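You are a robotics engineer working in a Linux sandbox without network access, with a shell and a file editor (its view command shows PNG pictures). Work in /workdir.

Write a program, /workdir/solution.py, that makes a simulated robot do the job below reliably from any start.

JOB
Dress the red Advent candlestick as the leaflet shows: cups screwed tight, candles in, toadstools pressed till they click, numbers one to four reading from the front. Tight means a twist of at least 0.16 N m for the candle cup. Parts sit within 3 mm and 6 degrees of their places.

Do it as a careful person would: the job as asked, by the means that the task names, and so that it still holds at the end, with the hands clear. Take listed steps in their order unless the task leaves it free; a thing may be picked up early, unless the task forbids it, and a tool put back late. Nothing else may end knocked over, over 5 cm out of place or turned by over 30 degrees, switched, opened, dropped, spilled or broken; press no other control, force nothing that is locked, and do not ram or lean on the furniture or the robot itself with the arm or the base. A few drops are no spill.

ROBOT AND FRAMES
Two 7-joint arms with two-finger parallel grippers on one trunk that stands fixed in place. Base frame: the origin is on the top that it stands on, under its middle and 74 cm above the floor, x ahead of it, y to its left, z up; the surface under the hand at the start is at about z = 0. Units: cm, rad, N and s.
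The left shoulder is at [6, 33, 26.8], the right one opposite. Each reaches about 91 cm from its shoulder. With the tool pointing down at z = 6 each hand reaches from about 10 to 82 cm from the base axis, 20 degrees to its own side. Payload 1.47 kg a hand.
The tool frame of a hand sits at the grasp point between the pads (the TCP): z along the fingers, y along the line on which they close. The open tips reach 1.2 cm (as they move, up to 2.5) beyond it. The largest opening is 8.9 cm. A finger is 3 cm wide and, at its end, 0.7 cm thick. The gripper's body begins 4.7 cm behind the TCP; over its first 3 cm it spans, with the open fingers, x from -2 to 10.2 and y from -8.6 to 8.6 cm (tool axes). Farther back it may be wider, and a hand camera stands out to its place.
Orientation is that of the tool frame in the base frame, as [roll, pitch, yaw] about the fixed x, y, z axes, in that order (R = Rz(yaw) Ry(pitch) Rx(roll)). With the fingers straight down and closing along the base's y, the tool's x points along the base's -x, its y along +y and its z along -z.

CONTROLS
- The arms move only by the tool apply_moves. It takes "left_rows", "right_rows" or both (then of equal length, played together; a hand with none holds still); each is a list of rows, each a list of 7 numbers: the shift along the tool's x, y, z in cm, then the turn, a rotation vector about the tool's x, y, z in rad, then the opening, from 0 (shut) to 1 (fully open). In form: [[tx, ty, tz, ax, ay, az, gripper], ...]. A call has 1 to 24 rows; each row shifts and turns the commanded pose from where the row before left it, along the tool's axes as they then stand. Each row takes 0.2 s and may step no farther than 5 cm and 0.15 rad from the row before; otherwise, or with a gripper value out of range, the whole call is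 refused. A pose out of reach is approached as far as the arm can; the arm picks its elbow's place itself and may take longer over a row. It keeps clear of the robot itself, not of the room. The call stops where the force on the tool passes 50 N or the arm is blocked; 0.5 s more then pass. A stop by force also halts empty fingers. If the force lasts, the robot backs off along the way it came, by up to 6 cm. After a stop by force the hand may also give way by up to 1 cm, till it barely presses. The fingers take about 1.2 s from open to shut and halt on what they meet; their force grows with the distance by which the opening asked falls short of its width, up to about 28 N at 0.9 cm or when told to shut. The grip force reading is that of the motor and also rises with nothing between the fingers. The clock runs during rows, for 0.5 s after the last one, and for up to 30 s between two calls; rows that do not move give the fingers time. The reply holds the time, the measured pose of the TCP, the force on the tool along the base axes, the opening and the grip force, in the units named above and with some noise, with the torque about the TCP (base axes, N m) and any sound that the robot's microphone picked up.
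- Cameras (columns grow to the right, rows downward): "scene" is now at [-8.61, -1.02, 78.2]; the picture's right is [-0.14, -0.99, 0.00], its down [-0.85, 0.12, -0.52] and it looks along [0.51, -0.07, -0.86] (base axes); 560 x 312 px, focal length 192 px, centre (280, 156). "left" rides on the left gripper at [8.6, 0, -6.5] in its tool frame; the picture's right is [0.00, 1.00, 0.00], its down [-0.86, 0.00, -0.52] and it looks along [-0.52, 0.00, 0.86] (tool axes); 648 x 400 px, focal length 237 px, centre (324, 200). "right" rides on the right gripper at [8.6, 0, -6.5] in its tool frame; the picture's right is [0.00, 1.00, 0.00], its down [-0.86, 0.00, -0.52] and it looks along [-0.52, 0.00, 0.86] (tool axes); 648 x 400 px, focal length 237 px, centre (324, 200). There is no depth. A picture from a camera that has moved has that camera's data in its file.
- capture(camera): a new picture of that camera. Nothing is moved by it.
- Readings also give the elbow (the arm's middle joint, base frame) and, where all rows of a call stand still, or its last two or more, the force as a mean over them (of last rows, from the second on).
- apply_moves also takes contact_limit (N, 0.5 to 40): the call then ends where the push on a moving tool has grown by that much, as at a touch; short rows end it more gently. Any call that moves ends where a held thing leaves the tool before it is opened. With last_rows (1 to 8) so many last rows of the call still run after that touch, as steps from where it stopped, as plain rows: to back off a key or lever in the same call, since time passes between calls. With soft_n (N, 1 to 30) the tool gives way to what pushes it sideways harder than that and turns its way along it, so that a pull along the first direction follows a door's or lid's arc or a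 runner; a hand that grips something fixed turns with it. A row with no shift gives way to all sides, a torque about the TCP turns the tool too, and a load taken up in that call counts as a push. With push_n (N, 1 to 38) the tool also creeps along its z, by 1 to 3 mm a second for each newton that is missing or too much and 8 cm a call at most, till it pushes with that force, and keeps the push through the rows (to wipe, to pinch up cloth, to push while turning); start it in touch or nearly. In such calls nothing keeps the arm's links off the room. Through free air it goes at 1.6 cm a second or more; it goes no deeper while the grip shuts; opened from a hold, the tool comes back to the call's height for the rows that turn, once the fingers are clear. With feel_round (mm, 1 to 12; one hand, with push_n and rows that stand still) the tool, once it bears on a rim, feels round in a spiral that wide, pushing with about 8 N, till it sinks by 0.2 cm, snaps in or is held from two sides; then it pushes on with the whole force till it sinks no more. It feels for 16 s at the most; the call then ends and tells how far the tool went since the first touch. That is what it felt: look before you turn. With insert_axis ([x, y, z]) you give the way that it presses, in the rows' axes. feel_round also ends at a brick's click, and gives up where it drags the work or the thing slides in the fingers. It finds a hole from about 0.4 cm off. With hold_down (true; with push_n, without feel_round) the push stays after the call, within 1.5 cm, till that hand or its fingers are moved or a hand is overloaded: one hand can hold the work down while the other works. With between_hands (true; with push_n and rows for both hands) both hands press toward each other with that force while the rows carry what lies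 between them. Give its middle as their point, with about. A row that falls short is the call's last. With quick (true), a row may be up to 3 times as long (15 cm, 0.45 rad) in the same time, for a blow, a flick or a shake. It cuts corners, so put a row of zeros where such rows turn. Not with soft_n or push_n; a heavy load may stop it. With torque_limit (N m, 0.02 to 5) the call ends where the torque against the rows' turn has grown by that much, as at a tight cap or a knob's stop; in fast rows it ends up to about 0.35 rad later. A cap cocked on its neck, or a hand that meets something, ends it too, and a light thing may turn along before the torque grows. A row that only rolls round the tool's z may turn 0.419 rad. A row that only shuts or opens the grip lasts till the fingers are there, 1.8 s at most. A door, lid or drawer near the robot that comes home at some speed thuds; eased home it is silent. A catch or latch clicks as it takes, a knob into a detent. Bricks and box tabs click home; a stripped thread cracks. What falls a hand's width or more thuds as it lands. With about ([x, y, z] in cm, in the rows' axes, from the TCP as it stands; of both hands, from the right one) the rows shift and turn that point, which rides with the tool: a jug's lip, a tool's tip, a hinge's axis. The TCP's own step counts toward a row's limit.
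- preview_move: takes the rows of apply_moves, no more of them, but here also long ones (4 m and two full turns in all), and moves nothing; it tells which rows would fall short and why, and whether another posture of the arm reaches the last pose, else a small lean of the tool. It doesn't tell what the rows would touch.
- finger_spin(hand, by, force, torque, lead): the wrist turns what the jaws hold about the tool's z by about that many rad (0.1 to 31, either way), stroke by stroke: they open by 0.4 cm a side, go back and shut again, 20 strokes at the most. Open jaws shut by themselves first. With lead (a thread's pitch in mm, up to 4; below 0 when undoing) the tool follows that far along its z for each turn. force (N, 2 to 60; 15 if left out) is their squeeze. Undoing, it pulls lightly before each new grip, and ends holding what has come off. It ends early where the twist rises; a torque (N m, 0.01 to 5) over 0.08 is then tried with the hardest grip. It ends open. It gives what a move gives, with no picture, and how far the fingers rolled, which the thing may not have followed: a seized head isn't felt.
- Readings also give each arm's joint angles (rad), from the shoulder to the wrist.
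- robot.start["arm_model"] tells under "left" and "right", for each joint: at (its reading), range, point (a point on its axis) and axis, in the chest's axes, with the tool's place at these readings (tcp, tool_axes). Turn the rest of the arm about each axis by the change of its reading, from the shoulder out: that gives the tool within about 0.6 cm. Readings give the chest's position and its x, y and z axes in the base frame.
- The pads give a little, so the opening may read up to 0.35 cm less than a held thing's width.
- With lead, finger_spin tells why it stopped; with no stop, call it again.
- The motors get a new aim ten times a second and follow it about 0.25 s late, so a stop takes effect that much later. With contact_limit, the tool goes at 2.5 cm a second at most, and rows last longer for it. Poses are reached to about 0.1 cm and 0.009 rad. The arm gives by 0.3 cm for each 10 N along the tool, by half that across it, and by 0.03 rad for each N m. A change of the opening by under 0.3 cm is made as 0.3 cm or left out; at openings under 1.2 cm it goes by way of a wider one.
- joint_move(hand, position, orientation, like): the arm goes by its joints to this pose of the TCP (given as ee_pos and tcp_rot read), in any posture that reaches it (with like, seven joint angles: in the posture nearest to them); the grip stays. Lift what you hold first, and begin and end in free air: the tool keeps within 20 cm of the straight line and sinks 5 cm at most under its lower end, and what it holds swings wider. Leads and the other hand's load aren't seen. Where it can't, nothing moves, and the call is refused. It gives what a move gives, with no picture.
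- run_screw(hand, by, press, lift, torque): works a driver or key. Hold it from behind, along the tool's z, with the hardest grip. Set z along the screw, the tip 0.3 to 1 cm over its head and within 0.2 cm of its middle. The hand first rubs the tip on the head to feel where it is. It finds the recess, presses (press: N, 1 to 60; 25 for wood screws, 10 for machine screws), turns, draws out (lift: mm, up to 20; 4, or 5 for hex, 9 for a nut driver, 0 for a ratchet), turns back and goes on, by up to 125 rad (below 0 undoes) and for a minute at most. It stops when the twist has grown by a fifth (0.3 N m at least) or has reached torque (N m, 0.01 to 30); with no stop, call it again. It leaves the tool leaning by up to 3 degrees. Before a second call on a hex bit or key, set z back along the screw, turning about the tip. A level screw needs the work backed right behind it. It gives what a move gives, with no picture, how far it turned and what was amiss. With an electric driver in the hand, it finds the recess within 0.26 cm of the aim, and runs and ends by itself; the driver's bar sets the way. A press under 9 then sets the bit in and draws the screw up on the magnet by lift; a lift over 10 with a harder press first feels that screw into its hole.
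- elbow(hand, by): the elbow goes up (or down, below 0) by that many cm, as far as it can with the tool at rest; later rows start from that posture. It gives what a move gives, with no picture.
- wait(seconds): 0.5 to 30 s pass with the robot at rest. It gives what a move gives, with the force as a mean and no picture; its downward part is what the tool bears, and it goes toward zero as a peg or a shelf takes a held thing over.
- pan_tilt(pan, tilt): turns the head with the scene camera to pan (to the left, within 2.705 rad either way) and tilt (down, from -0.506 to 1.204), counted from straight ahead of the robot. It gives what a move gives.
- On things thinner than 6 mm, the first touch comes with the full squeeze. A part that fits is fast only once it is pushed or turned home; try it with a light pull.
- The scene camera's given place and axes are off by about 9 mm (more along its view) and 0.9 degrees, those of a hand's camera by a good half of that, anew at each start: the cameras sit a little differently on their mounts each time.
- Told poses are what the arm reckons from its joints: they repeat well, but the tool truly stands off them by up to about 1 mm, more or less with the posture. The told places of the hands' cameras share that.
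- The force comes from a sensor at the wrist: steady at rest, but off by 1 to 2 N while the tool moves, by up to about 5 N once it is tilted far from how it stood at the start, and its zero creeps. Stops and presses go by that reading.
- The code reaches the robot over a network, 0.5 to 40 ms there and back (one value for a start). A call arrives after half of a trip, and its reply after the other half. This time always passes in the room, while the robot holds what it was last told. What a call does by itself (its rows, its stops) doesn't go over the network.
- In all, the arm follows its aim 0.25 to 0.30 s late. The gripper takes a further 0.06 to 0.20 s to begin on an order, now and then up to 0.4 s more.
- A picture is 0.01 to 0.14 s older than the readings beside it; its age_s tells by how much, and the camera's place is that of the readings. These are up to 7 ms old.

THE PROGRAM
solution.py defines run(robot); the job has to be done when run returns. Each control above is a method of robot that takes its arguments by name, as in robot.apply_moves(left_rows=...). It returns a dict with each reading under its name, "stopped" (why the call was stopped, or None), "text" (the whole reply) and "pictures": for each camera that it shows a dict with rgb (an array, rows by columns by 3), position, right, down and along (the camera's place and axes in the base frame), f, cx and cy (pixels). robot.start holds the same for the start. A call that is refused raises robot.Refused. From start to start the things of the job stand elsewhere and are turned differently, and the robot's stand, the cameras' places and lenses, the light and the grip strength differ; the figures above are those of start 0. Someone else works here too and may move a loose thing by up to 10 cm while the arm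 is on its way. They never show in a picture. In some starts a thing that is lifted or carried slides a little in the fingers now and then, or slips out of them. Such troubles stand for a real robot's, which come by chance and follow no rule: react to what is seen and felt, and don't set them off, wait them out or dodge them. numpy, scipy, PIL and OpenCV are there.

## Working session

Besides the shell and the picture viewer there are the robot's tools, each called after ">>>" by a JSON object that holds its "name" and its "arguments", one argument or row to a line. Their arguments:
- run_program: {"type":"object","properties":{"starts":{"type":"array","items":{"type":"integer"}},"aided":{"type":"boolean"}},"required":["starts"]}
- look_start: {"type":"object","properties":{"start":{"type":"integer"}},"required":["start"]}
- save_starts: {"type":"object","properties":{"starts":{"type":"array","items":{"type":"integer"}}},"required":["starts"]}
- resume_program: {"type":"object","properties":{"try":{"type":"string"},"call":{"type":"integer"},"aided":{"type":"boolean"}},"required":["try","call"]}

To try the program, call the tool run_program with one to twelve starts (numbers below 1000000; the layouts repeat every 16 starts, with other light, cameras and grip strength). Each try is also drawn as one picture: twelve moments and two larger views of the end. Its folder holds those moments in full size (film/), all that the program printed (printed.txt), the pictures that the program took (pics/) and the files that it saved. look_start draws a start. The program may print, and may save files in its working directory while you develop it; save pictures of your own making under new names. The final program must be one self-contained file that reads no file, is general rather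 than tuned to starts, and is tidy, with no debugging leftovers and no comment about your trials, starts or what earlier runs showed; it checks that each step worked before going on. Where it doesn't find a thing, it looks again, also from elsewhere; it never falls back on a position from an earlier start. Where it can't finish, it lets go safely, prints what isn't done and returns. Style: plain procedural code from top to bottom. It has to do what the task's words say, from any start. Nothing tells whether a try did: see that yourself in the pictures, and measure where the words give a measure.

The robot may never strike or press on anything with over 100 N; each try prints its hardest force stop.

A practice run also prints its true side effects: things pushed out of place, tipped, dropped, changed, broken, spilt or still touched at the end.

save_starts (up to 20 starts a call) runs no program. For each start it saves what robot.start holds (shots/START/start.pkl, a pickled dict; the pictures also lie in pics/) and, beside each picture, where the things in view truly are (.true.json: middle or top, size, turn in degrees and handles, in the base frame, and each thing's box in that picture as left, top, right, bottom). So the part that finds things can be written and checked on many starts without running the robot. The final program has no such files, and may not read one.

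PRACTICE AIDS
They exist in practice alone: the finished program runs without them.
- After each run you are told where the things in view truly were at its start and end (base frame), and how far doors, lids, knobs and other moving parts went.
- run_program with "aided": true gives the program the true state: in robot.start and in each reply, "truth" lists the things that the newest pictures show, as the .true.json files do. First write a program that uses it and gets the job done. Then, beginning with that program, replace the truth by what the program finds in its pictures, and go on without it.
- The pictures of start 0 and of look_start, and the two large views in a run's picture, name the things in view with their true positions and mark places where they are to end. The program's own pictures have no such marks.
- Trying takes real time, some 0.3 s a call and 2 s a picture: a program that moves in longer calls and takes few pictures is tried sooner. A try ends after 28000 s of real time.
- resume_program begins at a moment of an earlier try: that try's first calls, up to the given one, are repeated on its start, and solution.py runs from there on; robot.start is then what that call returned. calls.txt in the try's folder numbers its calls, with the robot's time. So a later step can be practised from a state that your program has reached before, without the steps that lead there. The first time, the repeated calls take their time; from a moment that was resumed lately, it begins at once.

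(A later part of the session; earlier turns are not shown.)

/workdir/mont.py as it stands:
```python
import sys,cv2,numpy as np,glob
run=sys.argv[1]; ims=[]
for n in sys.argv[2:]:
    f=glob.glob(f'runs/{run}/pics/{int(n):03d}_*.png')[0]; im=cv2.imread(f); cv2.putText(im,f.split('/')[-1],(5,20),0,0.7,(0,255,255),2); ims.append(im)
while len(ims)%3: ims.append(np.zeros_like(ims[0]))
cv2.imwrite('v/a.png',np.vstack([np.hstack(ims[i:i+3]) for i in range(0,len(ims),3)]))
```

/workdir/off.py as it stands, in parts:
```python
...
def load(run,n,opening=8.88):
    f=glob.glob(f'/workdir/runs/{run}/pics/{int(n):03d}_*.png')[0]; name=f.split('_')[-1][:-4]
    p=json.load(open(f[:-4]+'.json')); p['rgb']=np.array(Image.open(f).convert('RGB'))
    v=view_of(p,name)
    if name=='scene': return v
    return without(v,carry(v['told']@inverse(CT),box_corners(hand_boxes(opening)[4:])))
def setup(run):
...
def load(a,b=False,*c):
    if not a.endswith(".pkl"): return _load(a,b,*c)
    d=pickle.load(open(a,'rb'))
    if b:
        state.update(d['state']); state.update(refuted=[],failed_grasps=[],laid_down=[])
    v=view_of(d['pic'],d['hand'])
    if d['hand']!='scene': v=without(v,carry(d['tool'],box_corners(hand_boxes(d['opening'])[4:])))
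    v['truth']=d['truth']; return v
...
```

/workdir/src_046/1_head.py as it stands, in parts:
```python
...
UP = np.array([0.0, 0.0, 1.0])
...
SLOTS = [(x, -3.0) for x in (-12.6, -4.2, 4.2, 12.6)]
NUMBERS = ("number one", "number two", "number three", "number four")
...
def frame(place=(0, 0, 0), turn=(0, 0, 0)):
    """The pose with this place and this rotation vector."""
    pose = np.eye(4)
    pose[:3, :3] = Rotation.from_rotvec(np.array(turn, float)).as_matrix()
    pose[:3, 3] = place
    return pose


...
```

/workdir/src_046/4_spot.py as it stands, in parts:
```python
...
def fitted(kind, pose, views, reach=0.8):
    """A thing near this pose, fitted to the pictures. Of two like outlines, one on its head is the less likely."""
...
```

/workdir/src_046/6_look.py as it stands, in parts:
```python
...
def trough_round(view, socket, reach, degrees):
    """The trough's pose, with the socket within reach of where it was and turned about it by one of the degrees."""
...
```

View /workdir/v/b.png

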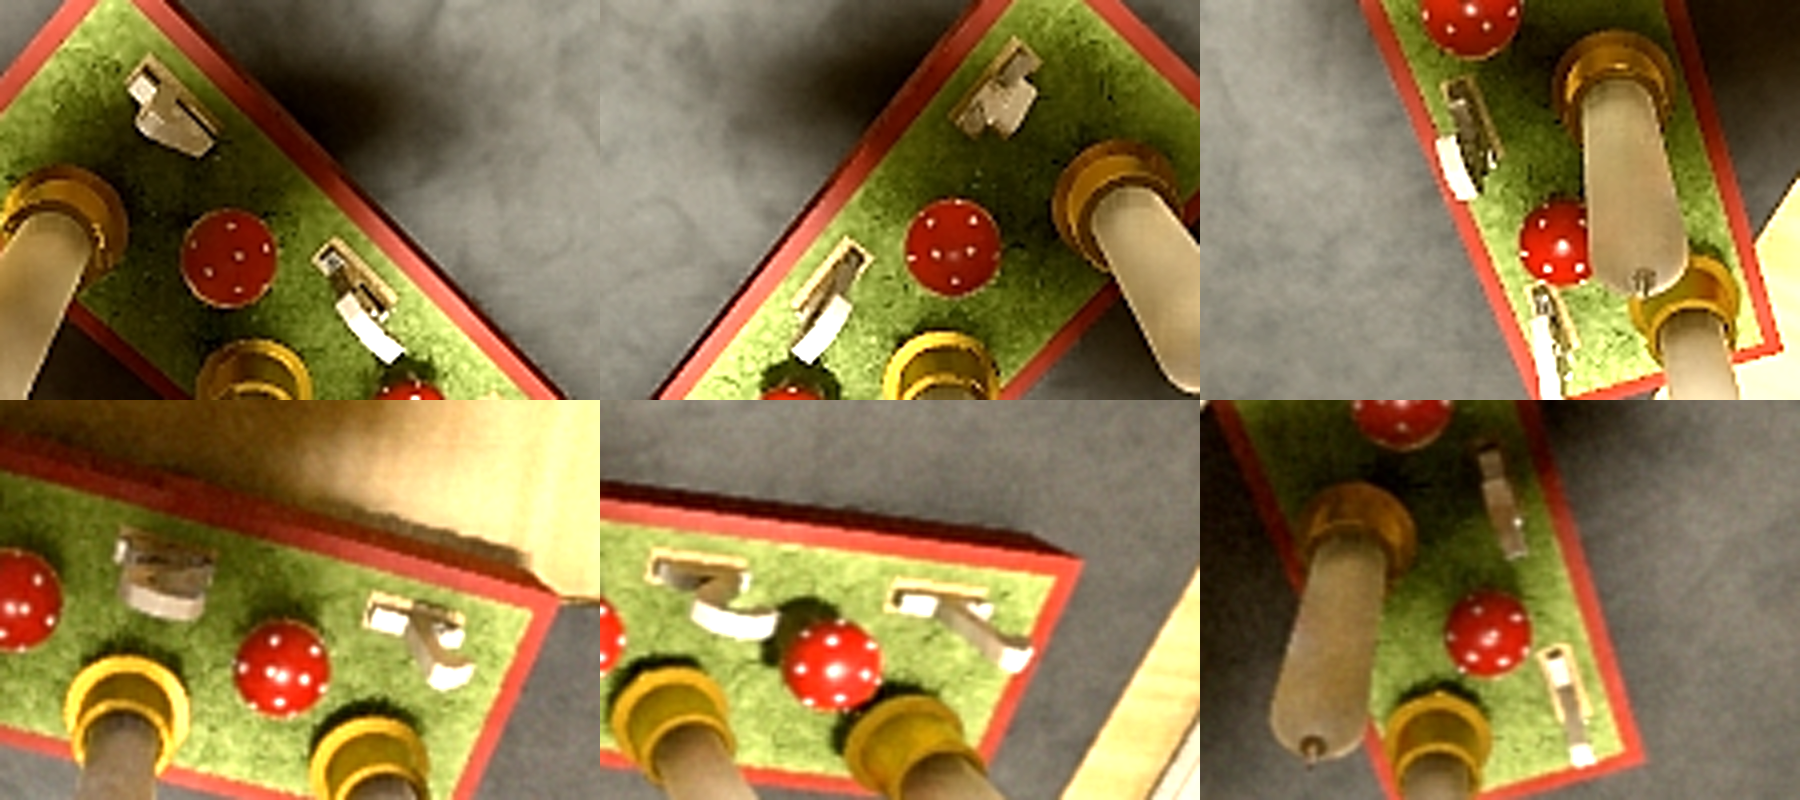

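View /workdir/runs/046_start144/film.png

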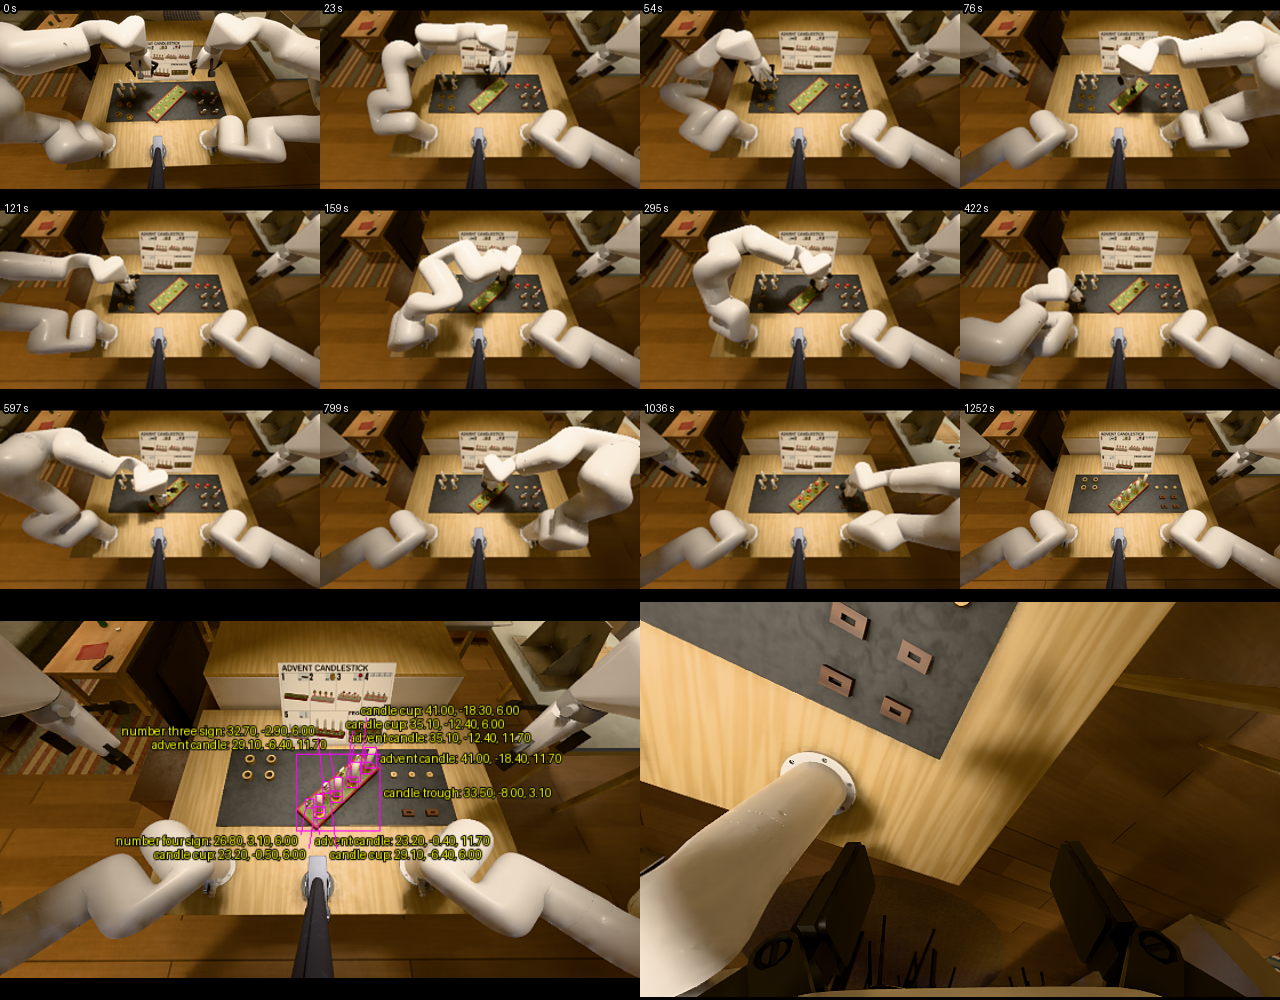

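```bash
cd /workdir && cat off.py; ls runs/046_start144/pics | tail -8; cat runs/046_start144/pics/651_right.json; for s in 140 141 142 143 144 145 146 147 148 149 150 151; do echo "== $s"; ls runs/046_start$s/pics/*.png | sed 's#.*/##; s#.png##; s#_left#L#; s#_right#R#; s#_scene#S#' | tr '\n' ' '; echo; done
```

```text
# offline: rebuild views from a plain run's pics
import json,glob,sys,numpy as np
from PIL import Image
import subprocess
src=''.join(open(f).read() for f in sorted(glob.glob('/workdir/src/[1-7]_*.py')))
exec(src)
np.set_printoptions(precision=2,suppress=True,linewidth=200)
CT=np.eye(4); CT[:3]=np.column_stack([[0,1,0],[-0.856,0,-0.517],[-0.517,0,0.856],[8.6,0,-6.5]])
def load(run,n,opening=8.88):
    f=glob.glob(f'/workdir/runs/{run}/pics/{int(n):03d}_*.png')[0]; name=f.split('_')[-1][:-4]
    p=json.load(open(f[:-4]+'.json')); p['rgb']=np.array(Image.open(f).convert('RGB'))
    v=view_of(p,name)
    if name=='scene': return v
    return without(v,carry(v['told']@inverse(CT),box_corners(hand_boxes(opening)[4:])))
def setup(run):
    ns=sorted(int(f.split('/')[-1].split('_')[0]) for f in glob.glob(f'/workdir/runs/{run}/pics/*.png'))[3:]
    state.update(mount={n:np.eye(4) for n in (*SIDE,'scene')},load=None,loose=[],refuted=[],holders=[],placed=[],failed_grasps=[],laid_down=[])
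    v=load(run,ns[0]); state['trough']=trough_in(v); state['board']=board_in(v,state['trough']); S=[]
    for hand,k in (('left',1),('right',9)):
        t=calibrate(hand,[load(run,n) for n in ns[k:k+4]],state['trough'])
        state.update(trough=t,board=shifted(state['board'],(t-state['trough'])[:3,3]*[1,1,0]))
        c=carry(state['board'],[-1,29*SIDE[hand],0]); S.append({'views':[load(run,n) for n in ns[k+4:k+8]],'centre':c})
    find_holders(S); find_parts(S); level_cameras()
    state["holders"] += [{"kind": HOLDERS[part["kind"]], "pose": frame([*part["pose"][:2, 3], BOARD_TOP])} for part in state["loose"] if part["kind"] in HOLDERS and upright(part["pose"])]
    return ns
def sv(run,ns):
    vs=[load(run,n,8.88) for n in ns]; A=np.zeros((3,3)); b=np.zeros(3)
    for v in vs:
        c=v['told']; M=np.eye(3)-np.outer(c[:3,2],c[:3,2]); A+=M; b+=M@c[:3,3]
    return {'views':vs,'centre':np.linalg.solve(A,b)-2*UP}
def show(p): return f"{p['kind']} m={p['match']:.2f} {middle(p['kind'],p['pose'])} tilt={np.degrees(tilt_of(p['pose'])):.0f} edge={p['pose'][2,0]:.2f} yaw={np.degrees(bearing(p['pose'][:3,0])):.0f}"
import pickle
_load=load
def load(a,b=False,*c):
    if not a.endswith(".pkl"): return _load(a,b,*c)
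    d=pickle.load(open(a,'rb'))
    if b:
        state.update(d['state']); state.update(refuted=[],failed_grasps=[],laid_down=[])
    v=view_of(d['pic'],d['hand'])
    if d['hand']!='scene': v=without(v,carry(d['tool'],box_corners(hand_boxes(d['opening'])[4:])))
    v['truth']=d['truth']; return v
import time
def kind_of(t):
    n=t['name']
    return 'cup' if 'cup' in n else 'toadstool' if 'toad' in n else n[:-5] if 'sign' in n else 'candle' if n=='advent candle' else n
639_right.json
639_right.png
643_right.json
643_right.png
647_right.json
647_right.png
651_right.json
651_right.png
{"position": [34.81, -14.87, 34.09], "right": [-0.8954, -0.4451, -0.0016], "down": [-0.4028, 0.8087, 0.4288], "along": [-0.1895, 0.3847, -0.9034], "f": 236.7, "cx": 324.0, "cy": 200.0, "age_s": 0.049}== 140
000L 000R 000S 012S 017L 021L 026L 030L 035L 040L 045L 049L 058R 063R 067R 072R 077R 081R 086R 091R 100L 116L 136L 156L 171L 179L 199L 211L 240L 257L 271L 289L 311R 324R 344R 348R 363R 383R 387R 413L 417L 421L 425L 430L 443L 472L 480R 494R 501R 506R 518R 535R 539R 554R 560R 564R 578R 607R 614L 628L 636L 640L 651L 659L 663L 675L 683L 687L 699L 721L 725L 729L 733L 737L 
== 141
000L 000R 000S 012S 017L 022L 026L 031L 035L 040L 045L 049L 058R 072R 076R 081R 086R 090R 095R 099R 108L 112L 117L 121L 126L 130L 148L 158L 181L 193L 212L 233L 245L 253L 276L 296L 300L 304L 308L 312L 324L 330L 354R 367R 391R 395R 412R 434R 438R 463L 467L 471L 475L 479L 494L 511L 518R 531R 538R 543R 555R 570R 575R 587R 609R 613R 626R 632R 639L 652L 659L 663L 674L 699L 703L 714L 724L 728L 742L 751L 755L 759L 763L 767L 
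== 142
000L 000R 000S 011S 016L 021L 025L 030L 035L 039L 044L 049L 057R 061R 066R 071R 075R 080R 085R 089R 098L 114L 125L 143L 158L 166L 186L 197L 204L 224L 235L 243L 264R 278R 297R 301R 312R 335R 339R 363R 367R 371R 375R 379R 392R 421R 425R 441R 464R 475R 488R 496R 501R 516R 530R 535R 548R 565R 572L 585L 595L 599L 614L 623L 627L 639L 646L 651L 663L 670L 677R 681R 685R 689R 
== 143
000L 000R 000S 011S 016L 021L 025L 030L 035L 039L 044L 049L 057R 061R 066R 070R 075R 080R 085R 089R 100R 108L 125L 133L 153L 166L 180L 200L 213L 222L 242L 255L 263L 286R 300R 322R 326R 337R 360R 364R 377R 392R 397R 411R 435R 440R 453R 474R 479R 492R 501R 506R 519R 532R 539L 552L 559L 563L 577L 588L 592L 606L 615L 619L 630L 649L 656R 660R 664R 668R 
== 144
000L 000R 000S 011S 016L 021L 025L 030L 035L 039L 044L 049L 058R 062R 067R 071R 076R 081R 086R 090R 099L 115L 122L 144L 158L 168L 190L 203L 213L 231L 243L 253L 274R 285R 311R 315R 327R 353R 358R 373R 404R 408R 423R 429R 433R 451R 464R 468R 483R 489R 494R 509R 526R 533L 546L 556L 560L 572L 583L 587L 600L 608L 612L 624L 632L 639R 643R 647R 651R 
== 145
000L 000R 000S 011S 016L 021L 025L 030L 034L 039L 044L 048L 057R 071R 076R 080R 085R 090R 095R 099R 108L 121L 130L 150L 163L 170L 188L 202L 209L 228L 239L 257L 278R 292R 314R 318R 331R 349R 353R 378R 382R 386R 390R 394R 421R 446R 450R 464R 470R 475R 493R 497R 501R 505R 510R 537L 541L 545L 549L 553L 580R 584R 588R 592R 596R 620R 624R 628R 632R 636R 660R 664R 668R 672R 676R 687R 709R 714R 728R 742R 747R 762R 769R 776L 789L 797L 801L 812L 819L 823L 840L 848L 852L 866L 887L 891L 895L 899L 903L 
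== 146
000L 000R 000S 011S 016L 020L 025L 029L 034L 039L 043L 048L 057R 062R 066R 071R 076R 080R 085R 089R 098L 114L 131L 151L 163L 173L 192L 206L 216L 237L 248L 257L 278R 289R 309R 313R 325R 348R 352R 367R 395R 425R 437R 446R 450R 465R 481R 485R 499R 507R 511R 523R 541R 548L 559L 568L 572L 587L 594L 598L 609L 620L 624L 636L 646L 653R 657R 662R 666R 
== 147
000L 000R 000S 011S 016L 021L 025L 039L 044L 049L 053L 058L 067R 072R 076R 081R 085R 090R 094R 099R 108L 124L 131L 152L 164L 173L 197L 212L 219L 238L 250L 256L 277R 288R 317R 353R 370R 393R 397R 410R 430R 434R 445R 455R 459R 473R 481R 485R 497R 587R 615R 619R 631R 646R 653L 666L 675L 679L 691L 701L 705L 717L 725L 729L 745L 753L 760R 765R 769R 773R 
== 148
000L 000R 000S 011S 016L 020L 025L 030L 035L 039L 044L 049L 057R 061R 066R 070R 075R 080R 085R 089R 098L 111L 120L 142L 154L 162L 201L 214L 221L 243L 259L 282L 304R 317R 342R 346R 357R 377R 381R 385R 389R 393R 397R 401R 422R 426R 430R 434R 439R 453R 477R 482R 496R 512R 516R 531R 546R 550R 564R 581R 585R 597R 612R 619L 631L 642L 646L 657L 665L 669L 680L 690L 694L 708L 715L 722R 726R 730R 734R 
== 149
000L 000R 000S 012S 017L 022L 026L 031L 036L 040L 045L 049L 058R 063R 067R 072R 077R 081R 086R 090R 104L 109L 125L 132L 157L 169L 176L 211L 225L 232L 252L 267L 274L 295R 307R 330R 334R 346R 369R 373R 384R 415R 420R 438R 456R 461R 475R 481R 487R 510L 515L 519L 523L 527L 538L 587L 594R 609R 623R 630L 642L 650L 654L 666L 672L 676L 688L 698L 702L 715L 730L 734L 738L 742L 747L 
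== 150
000L 000R 000S 012S 017L 021L 026L 030L 035L 040L 044L 049L 058R 063R 067R 072R 076R 081R 085R 090R 099L 116L 124L 144L 156L 163L 182L 193L 203L 224L 235L 244L 265R 279R 309R 313R 329R 351R 355R 377R 381R 385R 389R 394R 408R 435R 439R 450R 464R 468R 483R 499R 503R 516R 522R 526R 537R 551R 558L 569L 580L 584L 595L 602L 606L 619L 628L 632L 643L 650L 654L 658L 662L 666L 
== 151
000L 000R 000S 011S 016L 021L 025L 030L 035L 039L 044L 049L 057R 062R 066R 071R 075R 080R 085R 089R 098L 115L 125L 166L 178L 185L 204L 216L 236L 255L 269L 276L 300R 311R 331R 335R 349R 374R 378R 392R 416R 420R 432R 439R 444R 455R 476R 480R 491R 509R 513R 528R 543R 550L 564L 571L 575L 590L 597L 601L 613L 620L 625L 636L 643L 650R 654R 658R 662R 
```

```bash
cd /workdir && cat > facing.py <<'E'
exec(open('/workdir/off.py').read())
for run in sys.argv[1:]:
    ns=setup(run)
    vs=[load(run,n) for n in ns[-4:]]
    for kind,socket in zip(NUMBERS,SLOTS):
        sc=[]
        for v in vs:
            t=trough_round(v,(0,0),1.5,range(-4,5,2))
            sc.append([fitted(kind,t@frame([*socket,-1.2],a*UP),[v],0.2)['match'] for a in (0,np.pi)])
        print(run,kind,'front/back',np.mean(sc,0))
E
for s in 144 146 148; do python facing.py 046_start$s > /tmp/f$s.txt & done; wait; cat /tmp/f14[468].txt
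python mont.py 046_start145 464 470 475 493 497 537 580 660 687; cp v/a.png v/c.png
python mont.py 046_start147 288 317 353 370 497 587 615 619; cp v/a.png v/d.png
python - <<'E'
import cv2,numpy as np,glob
ims=[]
for r,n in [(141,108),(141,117),(141,276),(141,300),(148,357),(148,377),(148,381),(148,389),(149,487),(149,515),(149,538),(149,587)]:
    f=glob.glob(f'/workdir/runs/046_start{r}/pics/{n}_*.png')[0]; im=cv2.imread(f); cv2.putText(im,f'{r} {n}',(5,20),0,0.7,(0,255,255),2); ims.append(im)
cv2.imwrite('/workdir/v/e.png',np.vstack([np.hstack(ims[i:i+3]) for i in range(0,12,3)]))
E
```

```text
046_start144 number one front/back [0.32 0.21]
046_start144 number two front/back [0.39 0.34]
046_start144 number three front/back [0.34 0.29]
046_start144 number four front/back [0.22 0.21]
046_start146 number one front/back [0.31 0.24]
046_start146 number two front/back [0.35 0.3 ]
046_start146 number three front/back [0.29 0.22]
046_start146 number four front/back [0.42 0.28]
046_start148 number one front/back [0.46 0.37]
046_start148 number two front/back [0.35 0.35]
046_start148 number three front/back [0.37 0.33]
046_start148 number four front/back [0.49 0.28]
```

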